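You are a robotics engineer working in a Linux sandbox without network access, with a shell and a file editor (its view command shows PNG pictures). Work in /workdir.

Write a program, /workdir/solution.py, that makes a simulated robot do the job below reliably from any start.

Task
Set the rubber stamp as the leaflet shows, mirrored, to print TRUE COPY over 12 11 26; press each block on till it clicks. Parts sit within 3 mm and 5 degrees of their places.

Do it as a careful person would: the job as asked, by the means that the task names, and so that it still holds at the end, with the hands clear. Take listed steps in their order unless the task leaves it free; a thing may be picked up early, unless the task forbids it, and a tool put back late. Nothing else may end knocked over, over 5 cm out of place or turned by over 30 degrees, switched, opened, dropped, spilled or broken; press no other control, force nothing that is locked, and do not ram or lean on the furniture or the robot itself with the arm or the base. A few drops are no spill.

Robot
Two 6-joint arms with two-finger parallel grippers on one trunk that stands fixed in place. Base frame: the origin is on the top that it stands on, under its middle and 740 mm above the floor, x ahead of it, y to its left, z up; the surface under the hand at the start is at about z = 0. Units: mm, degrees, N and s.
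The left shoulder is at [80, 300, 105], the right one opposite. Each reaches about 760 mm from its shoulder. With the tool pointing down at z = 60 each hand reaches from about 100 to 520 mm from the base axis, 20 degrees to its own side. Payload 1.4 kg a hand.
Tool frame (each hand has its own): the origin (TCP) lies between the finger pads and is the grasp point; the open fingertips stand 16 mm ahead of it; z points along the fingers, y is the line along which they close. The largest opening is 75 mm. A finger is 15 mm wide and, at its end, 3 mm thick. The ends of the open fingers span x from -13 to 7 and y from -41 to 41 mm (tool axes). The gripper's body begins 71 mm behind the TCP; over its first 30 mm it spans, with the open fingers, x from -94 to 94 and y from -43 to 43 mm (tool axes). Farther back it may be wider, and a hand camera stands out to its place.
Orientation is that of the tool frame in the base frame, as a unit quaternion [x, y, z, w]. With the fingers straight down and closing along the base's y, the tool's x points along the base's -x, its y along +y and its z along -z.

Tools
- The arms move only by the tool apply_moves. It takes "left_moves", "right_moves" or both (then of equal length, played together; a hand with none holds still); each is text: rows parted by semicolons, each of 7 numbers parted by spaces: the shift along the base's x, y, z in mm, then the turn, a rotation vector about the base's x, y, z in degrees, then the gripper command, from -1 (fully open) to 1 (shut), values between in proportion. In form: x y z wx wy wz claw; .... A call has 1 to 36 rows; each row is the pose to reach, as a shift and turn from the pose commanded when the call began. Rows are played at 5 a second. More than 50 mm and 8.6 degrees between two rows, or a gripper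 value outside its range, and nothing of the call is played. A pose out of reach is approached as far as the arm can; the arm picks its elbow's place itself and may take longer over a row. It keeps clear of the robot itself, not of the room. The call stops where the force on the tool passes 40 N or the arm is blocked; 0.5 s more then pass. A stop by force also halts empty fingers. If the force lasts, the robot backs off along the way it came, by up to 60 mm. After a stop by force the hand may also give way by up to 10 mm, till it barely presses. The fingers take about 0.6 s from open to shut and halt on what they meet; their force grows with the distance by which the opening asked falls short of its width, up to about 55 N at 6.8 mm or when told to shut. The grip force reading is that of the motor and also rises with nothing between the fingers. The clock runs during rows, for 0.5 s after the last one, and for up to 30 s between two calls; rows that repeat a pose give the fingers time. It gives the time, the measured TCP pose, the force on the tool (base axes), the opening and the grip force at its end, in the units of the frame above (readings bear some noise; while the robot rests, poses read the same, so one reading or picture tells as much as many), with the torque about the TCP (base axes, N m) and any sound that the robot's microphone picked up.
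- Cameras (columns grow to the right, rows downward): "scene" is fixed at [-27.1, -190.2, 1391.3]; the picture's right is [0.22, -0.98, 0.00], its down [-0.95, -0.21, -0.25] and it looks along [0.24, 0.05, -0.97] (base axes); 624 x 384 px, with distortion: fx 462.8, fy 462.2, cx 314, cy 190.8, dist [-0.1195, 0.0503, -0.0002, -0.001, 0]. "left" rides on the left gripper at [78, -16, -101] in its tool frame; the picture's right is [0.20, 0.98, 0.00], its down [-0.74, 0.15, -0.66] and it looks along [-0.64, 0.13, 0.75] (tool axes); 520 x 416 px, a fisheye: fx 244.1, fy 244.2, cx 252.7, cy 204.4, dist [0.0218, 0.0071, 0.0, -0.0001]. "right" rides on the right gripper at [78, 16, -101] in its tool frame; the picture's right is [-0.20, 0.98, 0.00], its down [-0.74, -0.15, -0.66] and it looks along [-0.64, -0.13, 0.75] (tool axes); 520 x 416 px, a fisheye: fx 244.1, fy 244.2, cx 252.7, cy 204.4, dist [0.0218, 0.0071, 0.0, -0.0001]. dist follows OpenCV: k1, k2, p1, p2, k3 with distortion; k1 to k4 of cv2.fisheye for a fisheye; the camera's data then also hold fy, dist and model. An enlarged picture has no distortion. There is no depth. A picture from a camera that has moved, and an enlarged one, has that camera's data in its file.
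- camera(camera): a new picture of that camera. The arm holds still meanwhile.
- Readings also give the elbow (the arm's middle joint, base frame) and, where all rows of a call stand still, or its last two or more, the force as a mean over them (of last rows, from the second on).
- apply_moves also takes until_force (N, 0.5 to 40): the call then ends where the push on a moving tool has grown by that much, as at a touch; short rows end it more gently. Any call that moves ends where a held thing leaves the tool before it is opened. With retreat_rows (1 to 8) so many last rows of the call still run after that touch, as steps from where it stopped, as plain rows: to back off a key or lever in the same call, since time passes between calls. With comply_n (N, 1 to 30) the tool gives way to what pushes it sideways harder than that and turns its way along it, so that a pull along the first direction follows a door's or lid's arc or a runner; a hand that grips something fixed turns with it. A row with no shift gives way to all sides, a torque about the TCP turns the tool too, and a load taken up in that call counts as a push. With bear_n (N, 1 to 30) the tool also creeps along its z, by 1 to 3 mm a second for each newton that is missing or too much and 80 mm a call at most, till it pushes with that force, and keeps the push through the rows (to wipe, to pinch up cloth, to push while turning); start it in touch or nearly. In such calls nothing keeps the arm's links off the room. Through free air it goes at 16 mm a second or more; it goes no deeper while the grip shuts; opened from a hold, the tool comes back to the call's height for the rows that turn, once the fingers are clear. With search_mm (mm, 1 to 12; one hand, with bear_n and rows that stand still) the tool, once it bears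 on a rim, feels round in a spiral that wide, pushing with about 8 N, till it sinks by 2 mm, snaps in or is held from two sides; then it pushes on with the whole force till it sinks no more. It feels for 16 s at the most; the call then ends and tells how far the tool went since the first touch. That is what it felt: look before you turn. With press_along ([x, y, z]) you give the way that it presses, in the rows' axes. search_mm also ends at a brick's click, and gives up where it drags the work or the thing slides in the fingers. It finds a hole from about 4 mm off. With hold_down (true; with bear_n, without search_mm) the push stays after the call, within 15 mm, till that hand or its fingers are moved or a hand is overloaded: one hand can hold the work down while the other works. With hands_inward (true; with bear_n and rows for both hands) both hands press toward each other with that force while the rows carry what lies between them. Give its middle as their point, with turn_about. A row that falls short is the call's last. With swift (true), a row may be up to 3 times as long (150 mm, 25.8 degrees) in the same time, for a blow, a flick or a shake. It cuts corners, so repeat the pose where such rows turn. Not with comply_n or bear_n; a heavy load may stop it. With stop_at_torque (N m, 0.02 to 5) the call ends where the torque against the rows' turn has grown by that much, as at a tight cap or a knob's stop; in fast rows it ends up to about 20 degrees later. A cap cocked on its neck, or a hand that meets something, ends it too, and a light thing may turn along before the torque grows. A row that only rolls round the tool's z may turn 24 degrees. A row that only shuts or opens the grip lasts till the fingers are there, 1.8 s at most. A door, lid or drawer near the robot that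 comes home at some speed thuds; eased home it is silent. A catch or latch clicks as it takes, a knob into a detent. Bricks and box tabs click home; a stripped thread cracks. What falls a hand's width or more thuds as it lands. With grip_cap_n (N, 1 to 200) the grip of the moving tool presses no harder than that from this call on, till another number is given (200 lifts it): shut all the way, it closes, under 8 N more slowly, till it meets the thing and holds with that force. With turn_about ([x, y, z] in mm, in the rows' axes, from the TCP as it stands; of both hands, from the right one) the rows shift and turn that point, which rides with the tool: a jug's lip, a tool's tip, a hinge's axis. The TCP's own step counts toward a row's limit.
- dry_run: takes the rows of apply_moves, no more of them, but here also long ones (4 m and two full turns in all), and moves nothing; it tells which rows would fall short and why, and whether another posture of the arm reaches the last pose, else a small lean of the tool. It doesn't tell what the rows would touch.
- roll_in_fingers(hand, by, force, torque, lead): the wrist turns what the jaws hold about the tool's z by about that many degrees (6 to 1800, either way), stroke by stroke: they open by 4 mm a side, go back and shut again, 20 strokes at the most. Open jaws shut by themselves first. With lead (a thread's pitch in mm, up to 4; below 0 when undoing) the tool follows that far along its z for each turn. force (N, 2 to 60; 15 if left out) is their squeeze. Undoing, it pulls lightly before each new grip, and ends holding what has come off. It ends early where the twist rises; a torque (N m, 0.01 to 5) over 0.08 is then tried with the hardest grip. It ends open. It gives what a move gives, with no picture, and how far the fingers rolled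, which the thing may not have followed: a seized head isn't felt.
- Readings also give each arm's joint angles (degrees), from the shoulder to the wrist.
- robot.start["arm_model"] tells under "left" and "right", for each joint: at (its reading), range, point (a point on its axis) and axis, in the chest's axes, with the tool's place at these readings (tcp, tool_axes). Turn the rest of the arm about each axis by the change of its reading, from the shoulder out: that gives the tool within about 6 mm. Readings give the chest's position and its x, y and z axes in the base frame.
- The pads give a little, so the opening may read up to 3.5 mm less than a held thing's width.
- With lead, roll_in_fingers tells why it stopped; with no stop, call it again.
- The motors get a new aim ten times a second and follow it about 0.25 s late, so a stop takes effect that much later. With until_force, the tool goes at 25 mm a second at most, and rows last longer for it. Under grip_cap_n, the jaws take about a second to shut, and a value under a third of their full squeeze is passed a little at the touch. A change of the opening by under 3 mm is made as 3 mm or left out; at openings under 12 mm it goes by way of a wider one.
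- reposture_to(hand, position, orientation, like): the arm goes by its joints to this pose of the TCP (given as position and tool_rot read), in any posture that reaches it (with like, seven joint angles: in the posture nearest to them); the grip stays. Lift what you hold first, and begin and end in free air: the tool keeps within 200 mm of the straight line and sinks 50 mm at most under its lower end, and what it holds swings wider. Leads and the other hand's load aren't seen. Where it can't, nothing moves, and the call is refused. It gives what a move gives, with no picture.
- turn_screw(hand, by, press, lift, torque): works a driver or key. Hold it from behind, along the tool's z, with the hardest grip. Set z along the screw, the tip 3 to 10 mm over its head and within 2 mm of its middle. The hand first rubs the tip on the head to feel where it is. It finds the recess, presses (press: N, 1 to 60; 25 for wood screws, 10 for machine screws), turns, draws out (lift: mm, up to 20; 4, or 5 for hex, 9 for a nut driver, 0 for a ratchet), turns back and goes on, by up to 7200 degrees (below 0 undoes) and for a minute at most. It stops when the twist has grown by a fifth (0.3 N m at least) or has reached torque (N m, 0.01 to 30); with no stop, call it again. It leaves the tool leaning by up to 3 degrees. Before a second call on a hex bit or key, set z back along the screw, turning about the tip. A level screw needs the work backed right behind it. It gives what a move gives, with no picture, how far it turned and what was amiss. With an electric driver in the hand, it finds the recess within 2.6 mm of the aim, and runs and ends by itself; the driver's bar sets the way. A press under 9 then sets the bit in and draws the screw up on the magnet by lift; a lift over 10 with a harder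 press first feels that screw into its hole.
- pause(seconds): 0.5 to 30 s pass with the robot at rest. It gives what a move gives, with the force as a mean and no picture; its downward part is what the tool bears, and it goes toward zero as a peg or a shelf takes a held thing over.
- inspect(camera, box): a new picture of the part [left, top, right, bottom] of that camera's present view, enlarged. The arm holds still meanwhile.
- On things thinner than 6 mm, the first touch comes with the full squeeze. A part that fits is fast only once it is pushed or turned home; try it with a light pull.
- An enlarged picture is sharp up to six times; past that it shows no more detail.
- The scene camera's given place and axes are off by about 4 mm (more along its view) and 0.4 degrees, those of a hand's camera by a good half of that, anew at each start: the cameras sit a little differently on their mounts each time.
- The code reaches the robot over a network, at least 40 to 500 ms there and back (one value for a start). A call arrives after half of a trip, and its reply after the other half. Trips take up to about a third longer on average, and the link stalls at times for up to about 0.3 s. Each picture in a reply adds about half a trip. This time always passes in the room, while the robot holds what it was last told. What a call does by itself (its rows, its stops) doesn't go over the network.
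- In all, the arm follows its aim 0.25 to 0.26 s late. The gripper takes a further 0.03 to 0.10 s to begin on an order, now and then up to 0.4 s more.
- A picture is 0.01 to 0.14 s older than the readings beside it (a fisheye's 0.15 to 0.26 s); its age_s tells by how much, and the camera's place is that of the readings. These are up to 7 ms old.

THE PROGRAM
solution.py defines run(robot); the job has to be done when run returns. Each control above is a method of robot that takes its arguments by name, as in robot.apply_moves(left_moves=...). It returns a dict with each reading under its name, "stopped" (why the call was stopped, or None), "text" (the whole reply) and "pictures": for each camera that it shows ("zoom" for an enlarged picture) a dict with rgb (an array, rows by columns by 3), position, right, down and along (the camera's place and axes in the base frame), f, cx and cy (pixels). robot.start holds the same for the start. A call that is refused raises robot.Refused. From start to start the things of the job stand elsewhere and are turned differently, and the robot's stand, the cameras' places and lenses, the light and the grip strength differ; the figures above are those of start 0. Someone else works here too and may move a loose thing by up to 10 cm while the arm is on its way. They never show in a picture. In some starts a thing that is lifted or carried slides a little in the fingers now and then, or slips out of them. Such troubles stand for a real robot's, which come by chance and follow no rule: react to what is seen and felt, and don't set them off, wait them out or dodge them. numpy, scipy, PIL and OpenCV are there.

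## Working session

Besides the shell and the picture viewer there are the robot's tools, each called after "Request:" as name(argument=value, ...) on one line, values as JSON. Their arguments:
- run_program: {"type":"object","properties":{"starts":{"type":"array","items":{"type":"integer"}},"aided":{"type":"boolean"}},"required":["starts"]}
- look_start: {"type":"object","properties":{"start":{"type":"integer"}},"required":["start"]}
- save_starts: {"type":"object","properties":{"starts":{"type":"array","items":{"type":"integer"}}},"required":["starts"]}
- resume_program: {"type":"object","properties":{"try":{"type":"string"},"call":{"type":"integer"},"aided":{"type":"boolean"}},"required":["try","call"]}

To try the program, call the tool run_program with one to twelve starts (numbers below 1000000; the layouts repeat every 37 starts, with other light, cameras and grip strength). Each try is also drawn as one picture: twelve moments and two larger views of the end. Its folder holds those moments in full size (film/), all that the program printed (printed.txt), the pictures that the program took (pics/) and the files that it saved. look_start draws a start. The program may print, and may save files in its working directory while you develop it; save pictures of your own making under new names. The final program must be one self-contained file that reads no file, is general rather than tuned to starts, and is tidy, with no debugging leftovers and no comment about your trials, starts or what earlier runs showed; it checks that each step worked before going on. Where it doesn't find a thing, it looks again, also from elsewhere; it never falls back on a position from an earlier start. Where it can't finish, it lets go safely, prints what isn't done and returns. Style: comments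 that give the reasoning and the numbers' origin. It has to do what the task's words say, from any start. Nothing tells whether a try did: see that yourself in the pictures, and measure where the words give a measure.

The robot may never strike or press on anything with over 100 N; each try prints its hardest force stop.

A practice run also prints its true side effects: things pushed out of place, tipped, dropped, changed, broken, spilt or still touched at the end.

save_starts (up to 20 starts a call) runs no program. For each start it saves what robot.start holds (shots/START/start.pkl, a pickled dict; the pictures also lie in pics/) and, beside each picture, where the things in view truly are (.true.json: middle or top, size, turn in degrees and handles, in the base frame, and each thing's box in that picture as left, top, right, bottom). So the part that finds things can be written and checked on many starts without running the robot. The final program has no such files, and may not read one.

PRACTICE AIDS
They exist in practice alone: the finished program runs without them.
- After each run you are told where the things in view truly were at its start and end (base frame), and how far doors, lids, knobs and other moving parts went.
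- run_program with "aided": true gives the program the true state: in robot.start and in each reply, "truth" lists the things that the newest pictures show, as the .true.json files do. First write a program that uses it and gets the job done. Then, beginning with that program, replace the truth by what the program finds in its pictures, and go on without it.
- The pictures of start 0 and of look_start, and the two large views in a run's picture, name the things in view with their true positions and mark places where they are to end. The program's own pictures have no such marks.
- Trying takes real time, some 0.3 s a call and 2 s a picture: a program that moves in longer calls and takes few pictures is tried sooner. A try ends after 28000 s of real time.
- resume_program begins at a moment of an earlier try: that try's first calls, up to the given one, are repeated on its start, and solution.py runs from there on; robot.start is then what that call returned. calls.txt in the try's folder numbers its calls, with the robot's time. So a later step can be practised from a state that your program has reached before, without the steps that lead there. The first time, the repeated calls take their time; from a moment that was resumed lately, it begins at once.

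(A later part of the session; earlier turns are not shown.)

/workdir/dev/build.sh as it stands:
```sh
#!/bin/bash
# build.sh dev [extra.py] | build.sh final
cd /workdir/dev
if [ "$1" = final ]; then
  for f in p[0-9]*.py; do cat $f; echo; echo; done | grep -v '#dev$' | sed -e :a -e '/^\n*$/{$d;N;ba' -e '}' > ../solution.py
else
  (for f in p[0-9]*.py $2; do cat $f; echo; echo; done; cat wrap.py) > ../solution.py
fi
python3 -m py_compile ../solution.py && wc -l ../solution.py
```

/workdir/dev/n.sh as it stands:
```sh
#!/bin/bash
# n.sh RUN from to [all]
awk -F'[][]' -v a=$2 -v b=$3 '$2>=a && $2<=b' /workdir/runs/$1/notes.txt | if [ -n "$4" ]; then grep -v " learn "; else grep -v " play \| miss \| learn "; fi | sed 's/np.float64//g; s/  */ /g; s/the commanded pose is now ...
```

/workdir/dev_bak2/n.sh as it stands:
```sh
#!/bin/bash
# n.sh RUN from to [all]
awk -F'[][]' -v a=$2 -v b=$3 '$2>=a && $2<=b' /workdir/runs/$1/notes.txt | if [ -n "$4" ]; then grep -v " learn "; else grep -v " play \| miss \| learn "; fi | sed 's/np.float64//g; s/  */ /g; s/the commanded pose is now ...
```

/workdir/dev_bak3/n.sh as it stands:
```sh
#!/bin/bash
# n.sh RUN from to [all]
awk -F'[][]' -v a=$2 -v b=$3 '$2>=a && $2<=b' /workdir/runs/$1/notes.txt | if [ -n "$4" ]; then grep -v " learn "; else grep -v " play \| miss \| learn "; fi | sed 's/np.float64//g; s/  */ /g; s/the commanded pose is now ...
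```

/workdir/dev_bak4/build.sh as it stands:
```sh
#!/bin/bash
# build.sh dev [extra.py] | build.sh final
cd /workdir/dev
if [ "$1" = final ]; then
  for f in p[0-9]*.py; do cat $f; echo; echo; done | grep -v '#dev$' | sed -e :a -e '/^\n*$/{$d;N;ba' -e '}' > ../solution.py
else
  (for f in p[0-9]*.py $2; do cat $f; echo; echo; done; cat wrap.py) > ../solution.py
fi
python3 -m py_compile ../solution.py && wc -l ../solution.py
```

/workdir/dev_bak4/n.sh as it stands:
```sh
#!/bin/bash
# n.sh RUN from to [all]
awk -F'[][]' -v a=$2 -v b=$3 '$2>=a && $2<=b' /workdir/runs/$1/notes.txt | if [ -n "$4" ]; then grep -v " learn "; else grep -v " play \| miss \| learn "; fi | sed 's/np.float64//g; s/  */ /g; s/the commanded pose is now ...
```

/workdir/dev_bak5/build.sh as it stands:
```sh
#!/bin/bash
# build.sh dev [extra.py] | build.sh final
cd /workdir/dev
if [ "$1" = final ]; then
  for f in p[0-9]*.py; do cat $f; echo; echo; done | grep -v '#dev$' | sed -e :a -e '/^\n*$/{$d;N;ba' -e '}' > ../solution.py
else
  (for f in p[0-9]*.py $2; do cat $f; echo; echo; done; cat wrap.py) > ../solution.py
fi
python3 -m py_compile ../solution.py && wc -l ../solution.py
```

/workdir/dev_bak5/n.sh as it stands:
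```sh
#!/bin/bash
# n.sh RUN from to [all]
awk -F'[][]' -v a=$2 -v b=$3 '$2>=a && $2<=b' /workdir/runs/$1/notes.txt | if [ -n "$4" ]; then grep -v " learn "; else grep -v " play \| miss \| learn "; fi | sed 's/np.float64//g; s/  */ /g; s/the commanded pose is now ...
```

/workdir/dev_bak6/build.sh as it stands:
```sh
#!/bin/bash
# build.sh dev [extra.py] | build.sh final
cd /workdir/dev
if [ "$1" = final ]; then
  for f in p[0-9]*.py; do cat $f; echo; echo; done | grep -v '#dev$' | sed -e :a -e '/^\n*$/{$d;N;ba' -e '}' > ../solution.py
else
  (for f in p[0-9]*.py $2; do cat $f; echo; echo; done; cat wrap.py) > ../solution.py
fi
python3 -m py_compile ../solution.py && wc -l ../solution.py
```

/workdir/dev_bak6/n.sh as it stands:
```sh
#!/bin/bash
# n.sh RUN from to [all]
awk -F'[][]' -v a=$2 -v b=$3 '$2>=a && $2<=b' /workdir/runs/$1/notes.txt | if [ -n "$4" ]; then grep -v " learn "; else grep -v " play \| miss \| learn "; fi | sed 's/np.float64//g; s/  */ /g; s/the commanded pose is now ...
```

Request:
run_program(starts=[24,42,113,129])

```text
start 24: the program ran to its end; ended at 823 s after 439 calls; force stops 0; side effects: none; picture: runs/034_start24/film.png
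truly, at the start (base frame, mm): letter t block middle [63.0, 110.0, 7.0], turned -175.0 degrees; letter r block middle [220.0, -76.0, 7.0], turned 92.0 degrees; letter u block middle [359.0, -76.0, 7.0], turned 122.0 degrees; letter e block middle [323.0, 33.0, 7.0], turned -133.0 degrees; letter c block middle [120.0, 169.0, 7.0], turned -95.0 degrees; letter o block middle [315.0, 282.0, 7.0], turned 153.0 degrees; letter p block middle [213.0, -144.0, 7.0], turned 45.0 degrees; letter y block middle [168.0, 215.0, 7.0], turned -28.0 degrees; figure one block middle [157.0, -10.0, 7.0], turned -69.0 degrees; figure two block middle [311.0, 137.0, 7.0], turned -74.0 degrees; figure one block middle [300.0, 224.0, 7.0], turned 22.0 degrees; figure one block middle [264.0, -77.0, 7.0], turned 84.0 degrees; figure two block middle [252.0, 361.0, 7.0], turned -164.0 degrees; figure six block middle [133.0, 28.0, 7.0], turned -89.0 degrees; leaflet middle [499.0, 202.0, 133.0], turned -77.0 degrees; stamp mount middle [220.0, 65.0, 51.0], turned -81.0 degrees
truly, at the end (base frame, mm): letter t block middle [249.0, 9.0, 91.0], turned -80.0 degrees; letter r block middle [246.0, 24.0, 91.0], turned -80.0 degrees; letter u block middle [244.0, 40.0, 91.0], turned -80.0 degrees; letter e block middle [241.0, 56.0, 91.0], turned -81.0 degrees; letter o block middle [315.0, 282.0, 7.0], turned 153.0 degrees; letter p block middle [176.0, -123.0, 9.0], turned -179.0 degrees; figure one block middle [348.0, -24.0, 9.0], turned -69.0 degrees; figure two block middle [311.0, 137.0, 7.0], turned -74.0 degrees; figure one block middle [300.0, 224.0, 7.0], turned 22.0 degrees; figure one block middle [262.0, -79.0, 9.0], turned -155.0 degrees; figure two block middle [252.0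, 361.0, 7.0], turned -164.0 degrees; figure six block middle [326.0, -172.0, 9.0], turned -59.0 degrees; stamp mount middle [220.0, 66.0, 51.0], turned -81.0 degrees; leaflet middle [500.0, 202.0, 133.0], turned -77.0 degrees
Not done: only the first row was asked for {1: 'is fast, but was not heard to click'}. Still to set: C O P Y 1 2 1 1 2 6
calls 439 real s 1027 cpu 57

start 42: the program ran to its end; ended at 1254 s after 747 calls; force stops 0; side effects: none; picture: runs/034_start42/film.png
truly, at the start (base frame, mm): letter t block middle [378.0, -201.0, 7.0], turned -124.0 degrees; letter r block middle [433.0, 35.0, 7.0], turned 170.0 degrees; letter u block middle [242.0, 91.0, 7.0], turned -96.0 degrees; letter e block middle [555.0, 27.0, 7.0], turned -44.0 degrees; letter c block middle [410.0, -136.0, 7.0], turned 86.0 degrees; letter o block middle [557.0, -217.0, 7.0], turned -112.0 degrees; letter p block middle [450.0, 98.0, 7.0], turned 133.0 degrees; letter y block middle [373.0, 61.0, 7.0], turned 172.0 degrees; figure one block middle [628.0, -218.0, 7.0], turned 18.0 degrees; figure two block middle [284.0, -42.0, 7.0], turned 87.0 degrees; figure one block middle [571.0, 82.0, 7.0], turned -179.0 degrees; figure one block middle [497.0, 62.0, 7.0], turned 120.0 degrees; figure two block middle [311.0, -159.0, 7.0], turned -74.0 degrees; figure six block middle [369.0, -86.0, 7.0], turned -55.0 degrees; stamp mount middle [515.0, -71.0, 51.0], turned -10.0 degrees; leaflet middle [643.0, 223.0, 133.0], turned -3.0 degrees
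truly, at the end (base frame, mm): letter t block middle [578.0, -61.0, 91.0], turned -10.0 degrees; letter r block middle [562.0, -58.0, 91.0], turned -10.0 degrees; letter u block middle [547.0, -55.0, 91.0], turned -10.0 degrees; letter e block middle [531.0, -53.0, 91.0], turned -10.0 degrees; letter c block middle [352.0, -228.0, 9.0], turned -63.0 degrees; letter o block middle [402.0, -344.0, 9.0], turned 71.0 degrees; letter p block middle [450.0, 98.0, 7.0], turned 133.0 degrees; letter y block middle [326.0, 53.0, 9.0], turned 53.0 degrees; figure one block middle [376.0, -282.0, 9.0], turned -72.0 degrees; figure two block middle [272.0, -52.0, 9.0], turned 56.0 degrees; figure one block middle [377.0, 5.0, 9.0], turned 60.0 degrees; figure one block middle [322.0, 129.0, 9.0], turned 89.0 degrees; figure two block middle [301.0, -153.0, 9.0], turned -45.0 degrees; figure six block middle [345.0, -68.0, 9.0], turned 124.0 degrees; stamp mount middle [515.0, -70.0, 51.0], turned -9.0 degrees; leaflet middle [643.0, 223.0, 133.0], turned -3.0 degrees
Not done: only the first row was asked for {1: 'is fast, but was not heard to click'}. Still to set: C O P Y 1 2 1 1 2 6
calls 747 real s 1530 cpu 47

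start 113: the program ran to its end; ended at 1165 s after 679 calls; force stops 0; side effects: none; picture: runs/034_start113/film.png
truly, at the start (base frame, mm): letter t block middle [182.0, -84.0, 7.0], turned 123.0 degrees; letter r block middle [375.0, 62.0, 7.0], turned 147.0 degrees; letter u block middle [248.0, 266.0, 7.0], turned -135.0 degrees; letter e block middle [424.0, 32.0, 7.0], turned -179.0 degrees; letter c block middle [461.0, -198.0, 7.0], turned 177.0 degrees; letter o block middle [268.0, 102.0, 7.0], turned 164.0 degrees; letter p block middle [368.0, -158.0, 7.0], turned -47.0 degrees; letter y block middle [384.0, -34.0, 7.0], turned -50.0 degrees; figure one block middle [391.0, -230.0, 7.0], turned 127.0 degrees; figure two block middle [282.0, -244.0, 7.0], turned 45.0 degrees; figure one block middle [134.0, -44.0, 7.0], turned -135.0 degrees; figure one block middle [184.0, -255.0, 7.0], turned -14.0 degrees; figure two block middle [179.0, -167.0, 7.0], turned -68.0 degrees; figure six block middle [302.0, 230.0, 7.0], turned -45.0 degrees; stamp mount middle [272.0, -40.0, 51.0], turned -82.0 degrees; leaflet middle [579.0, 35.0, 133.0], turned -75.0 degrees
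truly, at the end (base frame, mm): letter t block middle [300.0, -98.0, 91.0], turned -82.0 degrees; letter r block middle [298.0, -82.0, 91.0], turned -82.0 degrees; letter u block middle [296.0, -66.0, 91.0], turned -82.0 degrees; letter e block middle [293.0, -50.0, 91.0], turned -81.0 degrees; letter c block middle [450.0, -200.0, 9.0], turned -75.0 degrees; letter o block middle [223.0, 123.0, 9.0], turned -136.0 degrees; letter p block middle [395.0, -144.0, 9.0], turned 118.0 degrees; letter y block middle [374.0, -52.0, 9.0], turned -80.0 degrees; figure one block middle [391.0, -230.0, 7.0], turned 127.0 degrees; figure two block middle [279.0, -250.0, 9.0], turned -90.0 degrees; figure one block middle [171.0, -125.0, 9.0], turned 135.0 degrees; figure one block middle [272.0, -317.0, 9.0], turned 106.0 degrees; figure two block middle [315.0, -195.0, 9.0], turned 158.0 degrees; figure six block middle [291.0, 169.0, 9.0], turned -136.0 degrees; stamp mount middle [272.0, -41.0, 51.0], turned -82.0 degrees
Not done: only the first row was asked for {1: 'is fast, but was not heard to click'}. Still to set: C O P Y 1 2 1 1 2 6
calls 679 real s 1432 cpu 46

start 129: the program ran to its end; ended at 1165 s after 693 calls; force stops 1, the hardest at 40 N; side effects: none; picture: runs/034_start129/film.png
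truly, at the start (base frame, mm): letter t block middle [225.0, 163.0, 7.0], turned -94.0 degrees; letter r block middle [541.0, 142.0, 7.0], turned -109.0 degrees; letter u block middle [644.0, 314.0, 7.0], turned -112.0 degrees; letter e block middle [345.0, 19.0, 7.0], turned -6.0 degrees; letter c block middle [105.0, 56.0, 7.0], turned -103.0 degrees; letter o block middle [313.0, 415.0, 7.0], turned 105.0 degrees; letter p block middle [492.0, 119.0, 7.0], turned -136.0 degrees; letter y block middle [574.0, 383.0, 7.0], turned -60.0 degrees; figure one block middle [127.0, 121.0, 7.0], turned 152.0 degrees; figure two block middle [571.0, 462.0, 7.0], turned 16.0 degrees; figure one block middle [434.0, 11.0, 7.0], turned 167.0 degrees; figure one block middle [247.0, -56.0, 7.0], turned -146.0 degrees; figure two block middle [326.0, 246.0, 7.0], turned -5.0 degrees; figure six block middle [455.0, 87.0, 7.0], turned 67.0 degrees; stamp mount middle [422.0, 184.0, 51.0], turned -144.0 degrees; leaflet middle [678.0, -11.0, 133.0], turned -140.0 degrees
truly, at the end (base frame, mm): letter t block middle [384.0, 133.0, 91.0], turned -144.0 degrees; letter r block middle [397.0, 142.0, 91.0], turned -144.0 degrees; letter u block middle [410.0, 152.0, 91.0], turned -144.0 degrees; letter e block middle [423.0, 161.0, 91.0], turned -144.0 degrees; letter c block middle [199.0, 47.0, 9.0], turned -43.0 degrees; letter o block middle [313.0, 415.0, 7.0], turned 105.0 degrees; letter p block middle [497.0, 97.0, 9.0], turned -165.0 degrees; letter y block middle [574.0, 383.0, 7.0], turned -60.0 degrees; figure one block middle [174.0, 118.0, 9.0], turned -133.0 degrees; figure two block middle [571.0, 462.0, 7.0], turned 16.0 degrees; figure one block middle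 [402.0, -3.0, 9.0], turned -155.0 degrees; figure one block middle [206.0, -24.0, 9.0], turned -28.0 degrees; figure two block middle [327.0, 246.0, 7.0], turned -5.0 degrees; figure six block middle [300.0, 71.0, 9.0], turned -129.0 degrees; stamp mount middle [422.0, 185.0, 51.0], turned -144.0 degrees
Not done: only the first row was asked for {1: 'is fast, but was not heard to click'}. Still to set: C O P Y 1 2 1 1 2 6
calls 693 real s 1461 cpu 73
```

```bash
cd /workdir/runs; for s in 24 42 113 129; do echo == $s; grep "PULL\|HEARD\|TILTED\|ONTOP\|SET\|TROUBLE" 034_start$s/notes.txt | grep -v "not plain" | sed 's/  */ /g; s/ \[.*//' | cut -c1-90 | paste -sd' '; done
```

```text
== 24
[91] TROUBLE a block has been moved  [267] TILTED 10 [291] PULL 4.7 5.3 0.88 0.78 [298] HEARD snap [301] SET 0 T left 180 10 pecks 3 force 26 [310] TROUBLE the block sits badly in the fingers  [342] HEARD snap [352] PULL 5.6 5.5 0.84 0.83 [367] PULL 4.9 5.2 0.86 0.85 [382] PULL 5.7 5.7 0.84 0.85 [387] SET 1 R right 0 20 pecks 2 force 31 [400] ONTOP 2.747880472608424 [402] HEARD snap [405] SET 2 U right 0 10 pecks 1 force 19 [414] TILTED 9 [429] PULL 2.6 4.2 0.89 0.91 [434] HEARD snap [437] SET 3 E left 180 0 pecks 1 force 19
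== 42
[141] TILTED 10 [150] TROUBLE the right arm stopped in row 3 (right hand): the arm was blocked (hand on so [198] HEARD snap [201] SET 0 T right 180 45 pecks 1 force 19 [356] HEARD snap [370] PULL 6.6 6.0 0.89 0.86 [387] PULL 4.1 4.0 0.89 0.89 [405] PULL 5.1 5.0 0.87 0.81 [410] SET 1 R right 180 38 pecks 3 force 31 [515] ONTOP 1.9365905756493493 [517] HEARD snap [520] SET 2 U right 180 38 pecks 1 force 19 [528] TILTED 9 [597] PULL 0.7 4.6 0.88 0.9 [616] PULL 0.5 4.5 0.88 0.87 [634] PULL 0.6 9.1 0.89 0.83 [655] PULL 1.2 9.3 0.88 0.83 [695] TROUBLE a block did not go on its stud  [742] HEARD snap [745] SET 3 E right 180 38 pecks 2 force 23
== 113
[113] TROUBLE the fingers did not get down round a block  [186] TILTED 10 [216] HEARD snap [219] SET 0 T right 0 0 pecks 5 force 29 [318] HEARD snap [328] PULL 4.4 4.4 0.78 0.79 [342] PULL 4.9 5.2 0.87 0.87 [356] PULL 4.5 4.6 0.83 0.83 [361] SET 1 R right 0 10 pecks 1 force 31 [420] ONTOP 5.285491464173285 [431] PULL 0.5 5.7 0.91 0.95 [434] TILTED 11 [459] PULL 0.3 5.0 0.84 0.92 [519] PULL 0.4 7.4 0.87 0.85 [536] PULL 0.2 5.7 0.88 0.89 [553] PULL 7.1 7.2 0.87 0.88 [559] HEARD snap [562] SET 2 U left 180 20 pecks 3 force 23 [573] TILTED 9 [592] PULL 0.4 4.7 0.74 0.68 [608] PULL 0.0 8.4 0.72 0.75 [628] PULL 0.6 7.5 0.78 0.74 [674] HEARD snap [677] SET 3 E right 0 10 pecks 2 force 14
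== 129
[75] TROUBLE a block has been moved  [300] TILTED 10 [300] TROUBLE the block sits badly in the fingers  [334] HEARD snap [337] SET 0 T left 180 -10 pecks 3 force 23 [363] HEARD snap [372] PULL 6.3 6.4 0.95 0.96 [387] PULL 5.8 5.9 0.92 0.9 [402] PULL 5.0 4.8 0.89 0.92 [407] SET 1 R left 0 10 pecks 3 force 31 [416] TROUBLE the left arm stopped in row 1 (left hand): the force on the tool passed its  [468] ONTOP 2.08078159990969 [470] HEARD snap [473] SET 2 U left 0 10 pecks 1 force 19 [481] TILTED 9 [498] PULL 0.9 6.5 0.79 0.77 [513] PULL 0.5 9.7 0.72 0.81 [556] PULL 2.0 5.6 0.76 0.74 [603] PULL 0.4 6.0 0.76 0.74 [632] PULL 0.4 6.5 0.74 0.76 [648] PULL 0.7 4.5 0.73 0.74 [663] TROUBLE a block did not go on its stud  [687] HEARD snap [690] SET 3 E left 0 20 pecks 1 force 14
```

```bash
cd /workdir/dev; bash n.sh 034_start129 408 420 a | cut -c1-200; echo; bash n.sh 034_start42 141 153 a | cut -c1-220
```

```text
[408] mount 0.77 254 [ 0.11 -0.07 -0.76 -0.21 -0.09 0.15] [0.14 0.06 0.14 0.11 0.08 0.06]
[408] glyph R 1 0.966 ('P', 1) 0.863
[409] play left 9 {} lead [-0.41 1.01 0.33 -0.66 -0.32 -0.51] F [-0.3 -0.4 -0.1] w 34.7 
[409] miss [ 0.13 -0.39 0.28 0.06 -0.14 0.02] [-1.64 -0.84 0.73]
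[410] resting 1.84 1.15 0.96 132 0.0
[410] look left [325.83 247.91 8.02] up [ 1. -0. 0.01] 
[410] put 1.16 left lean 24 room 4.2 to [325.83 247.91 7.3 ] up [ 1. 0. -0.]
[411] play left 9 {} lead [ 0.09 -0.21 0.33 -0.79 0.32 -0.57] F [ 0.1 0.3 -0.7] w 34.7 
[411] miss [ 0.2 -0.31 0.24 0.19 0.12 0.06] [-1.84 -0.24 -0.12]
[412] confirm 0.99 112 0.0 [ 0.61 0.67 -0.51 -0.03 -0.04 0.2 ]
[413] play left 5 {} lead [ 0.17 0.8 0.57 -1.15 0.34 0.14] F [-1.1 0.1 0.7] w 34.7 
[413] miss [ 0.08 -0.33 -0.04 0.49 0.1 0.29] [-1.37 -0.04 1.04]
[413] settle 0 1.7 [ 1.39 0.02 -1.03]
[414] play left 2 {} lead [ 0.1 0.58 -0.34 -0.86 0.24 0.15] F [-0.3 -0.2 0.6] w 34.7 
[414] settle 1 1.9 [ 1.29 -1.15 -0.73]
[415] play left 2 {} lead [ 0. 0.71 -0.42 -1. -0.25 -0.02] F [-1.5 0.8 -0.4] w 34.7 
[415] settle 2 1.2 [1.02 0.57 0.04]
[416] play left 3 {'grip_cap_n': 35.0} lead [0. 0. 0. 0. 0. 0.] F [ 0.6 0. -0.1] w 17.6 stopped in row 1 (left hand): the force on the tool passed its limit at 40 N (the readings are from after the st
[416] TROUBLE the left arm stopped in row 1 (left hand): the force on the tool passed its limit at 40 N (the readings are from after the stop);  
[417] in step True [-0.03 0.01 -0.03 -0.03 0.02 -0.01]
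[418] play left 3 {'grip_cap_n': 35.0} lead [-0.06 0. -0. -0. 0.03 -0.01] F [-0.9 -0.1 0.3] w 34.7 
[419] play left 4 {} lead [ 0.01 -0.5 -0.71 0.39 0.1 -0.07] F [-0.5 -0.5 -1.9] w 34.7 
[419] miss [-0.11 0.04 0.18 0.32 -0.07 -0.02] [-2.17 0.8 -1.37]
[420] in step True [-0.18 0.02 -0.09 0.09 -0.11 -0.1 ]

[141] mount 0.93 208 [-0.11 -0.9 -1.79 -0.39 -0.22 -0.13] [0.28 0.14 0.23 0.16 0.16 0.17]
[141] held 0.86 31 [ 1.45 0.41 0.39 -0.12 1.75 0.58] [1.16 0.13 0.19 0.72 2.33 0.95]
[141] TILTED 10
[141] off [ 5.12 2.74 40.1 0.6 11.26 0.52] tip [-1.45 -0.41 -1.17] reach 1.8
[142] play right 8 {} lead [ 0.34 1. 0.36 -0.58 0.53 -0.38] F [2.1 0.6 2. ] w 17.4 
[142] miss [-0.08 -0.06 0.21 0.08 0.01 -0.11] [-0.55 -1.4 -1.01]
[142] settle 0 1.6 [0.64 1.43]
[143] play right 2 {} lead [ 0.13 0.42 0.02 -0.38 -0.53 -0.21] F [-0.4 0. 0.4] w 17.4 
[143] settle 1 1.1 [0.32 1.02]
[144] play right 2 {} lead [ 0.05 0.09 -0.17 -0.02 -0.65 -0.08] F [0.2 1.4 0. ] w 17.4 
[144] settle 2 0.5 [-0.48 0.17]
[145] play right 2 {} lead [ 0.08 0.05 -0.1 0.48 -0.57 -0.03] F [1. 0.1 0. ] w 17.4 
[145] settle 3 0.6 [-0.55 0.15]
[146] play right 3 {} lead [ 0.11 1.53 -0.46 0.64 -0.02 0.01] F [-3.2 -1.2 0.7] w 17.4 
[146] peck [0. 0.] [ 0.6 -0.08 8.93] [ 1.27 -1.03 3.2 ] [-3.2 -1.2 0.7]
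[147] play right 8 {} lead [ 0.1 5.37 3.62 12.14 -3.18 -0.24] F [ 4. 2.1 15.9] w 17.4 
[147] bear 14 [ 4. 2.1 15.9] [-2.9 0.97 -6.43]
[148] play right 4 {} lead [-0.03 7.26 5.14 16.69 -5.69 -0.24] F [ 3.1 0.2 18.4] w 17.4 
[148] bear 19 [ 3.1 0.2 18.4] [ -4.68 0.49 -10.82]
[149] play right 4 {} lead [ 0.02 8.72 6.34 20.2 -6.89 -0.25] F [ 2.8 -0.2 22. ] w 17.4 
[149] bear 23 [ 2.8 -0.2 22. ] [ -5.41 0.39 -14.77]
[150] play right 3 {} lead [0. 0. 0. 0. 0. 0.] F [-1.5 -1.4 1. ] w 17.4 stopped in row 3 (right hand): the arm was blocked (hand on something outside); 
[150] TROUBLE the right arm stopped in row 3 (right hand): the arm was blocked (hand on something outside);  
[151] play right 3 {'grip_cap_n': 35.0} lead [-0.01 0.02 -0.01 -0.01 -0. 0. ] F [-1.7 -1.2 2.1] w 17.4 
[152] play right 4 {} lead [ 0.03 -2.01 -1.08 -1.74 0.27 -0.02] F [-0.8 -0.5 -1.9] w 17.4 
[152] miss [-0.04 1.08 0.55 2.25 -0.28 0.02] [ -7.21 -4.38 -19.26]
[153] play right 4 {} lead [ 0.04 -2.03 -1.42 -1.41 0.46 0.05] F [-0.4 0.6 -1.1] w 17.4 
[153] miss [-0.01 0.14 0.78 1.92 -0.18 -0.07] [ -7.4 -4.42 -10.86]
```

```bash
cd /workdir/dev; ./build.sh final; python3 /tmp/lint.py; awk 'length>120' ../solution.py; cp ../solution.py ../final_v2.py; ./build.sh dev
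```

```text
2384 ../solution.py
unused global _
2467 ../solution.py
```

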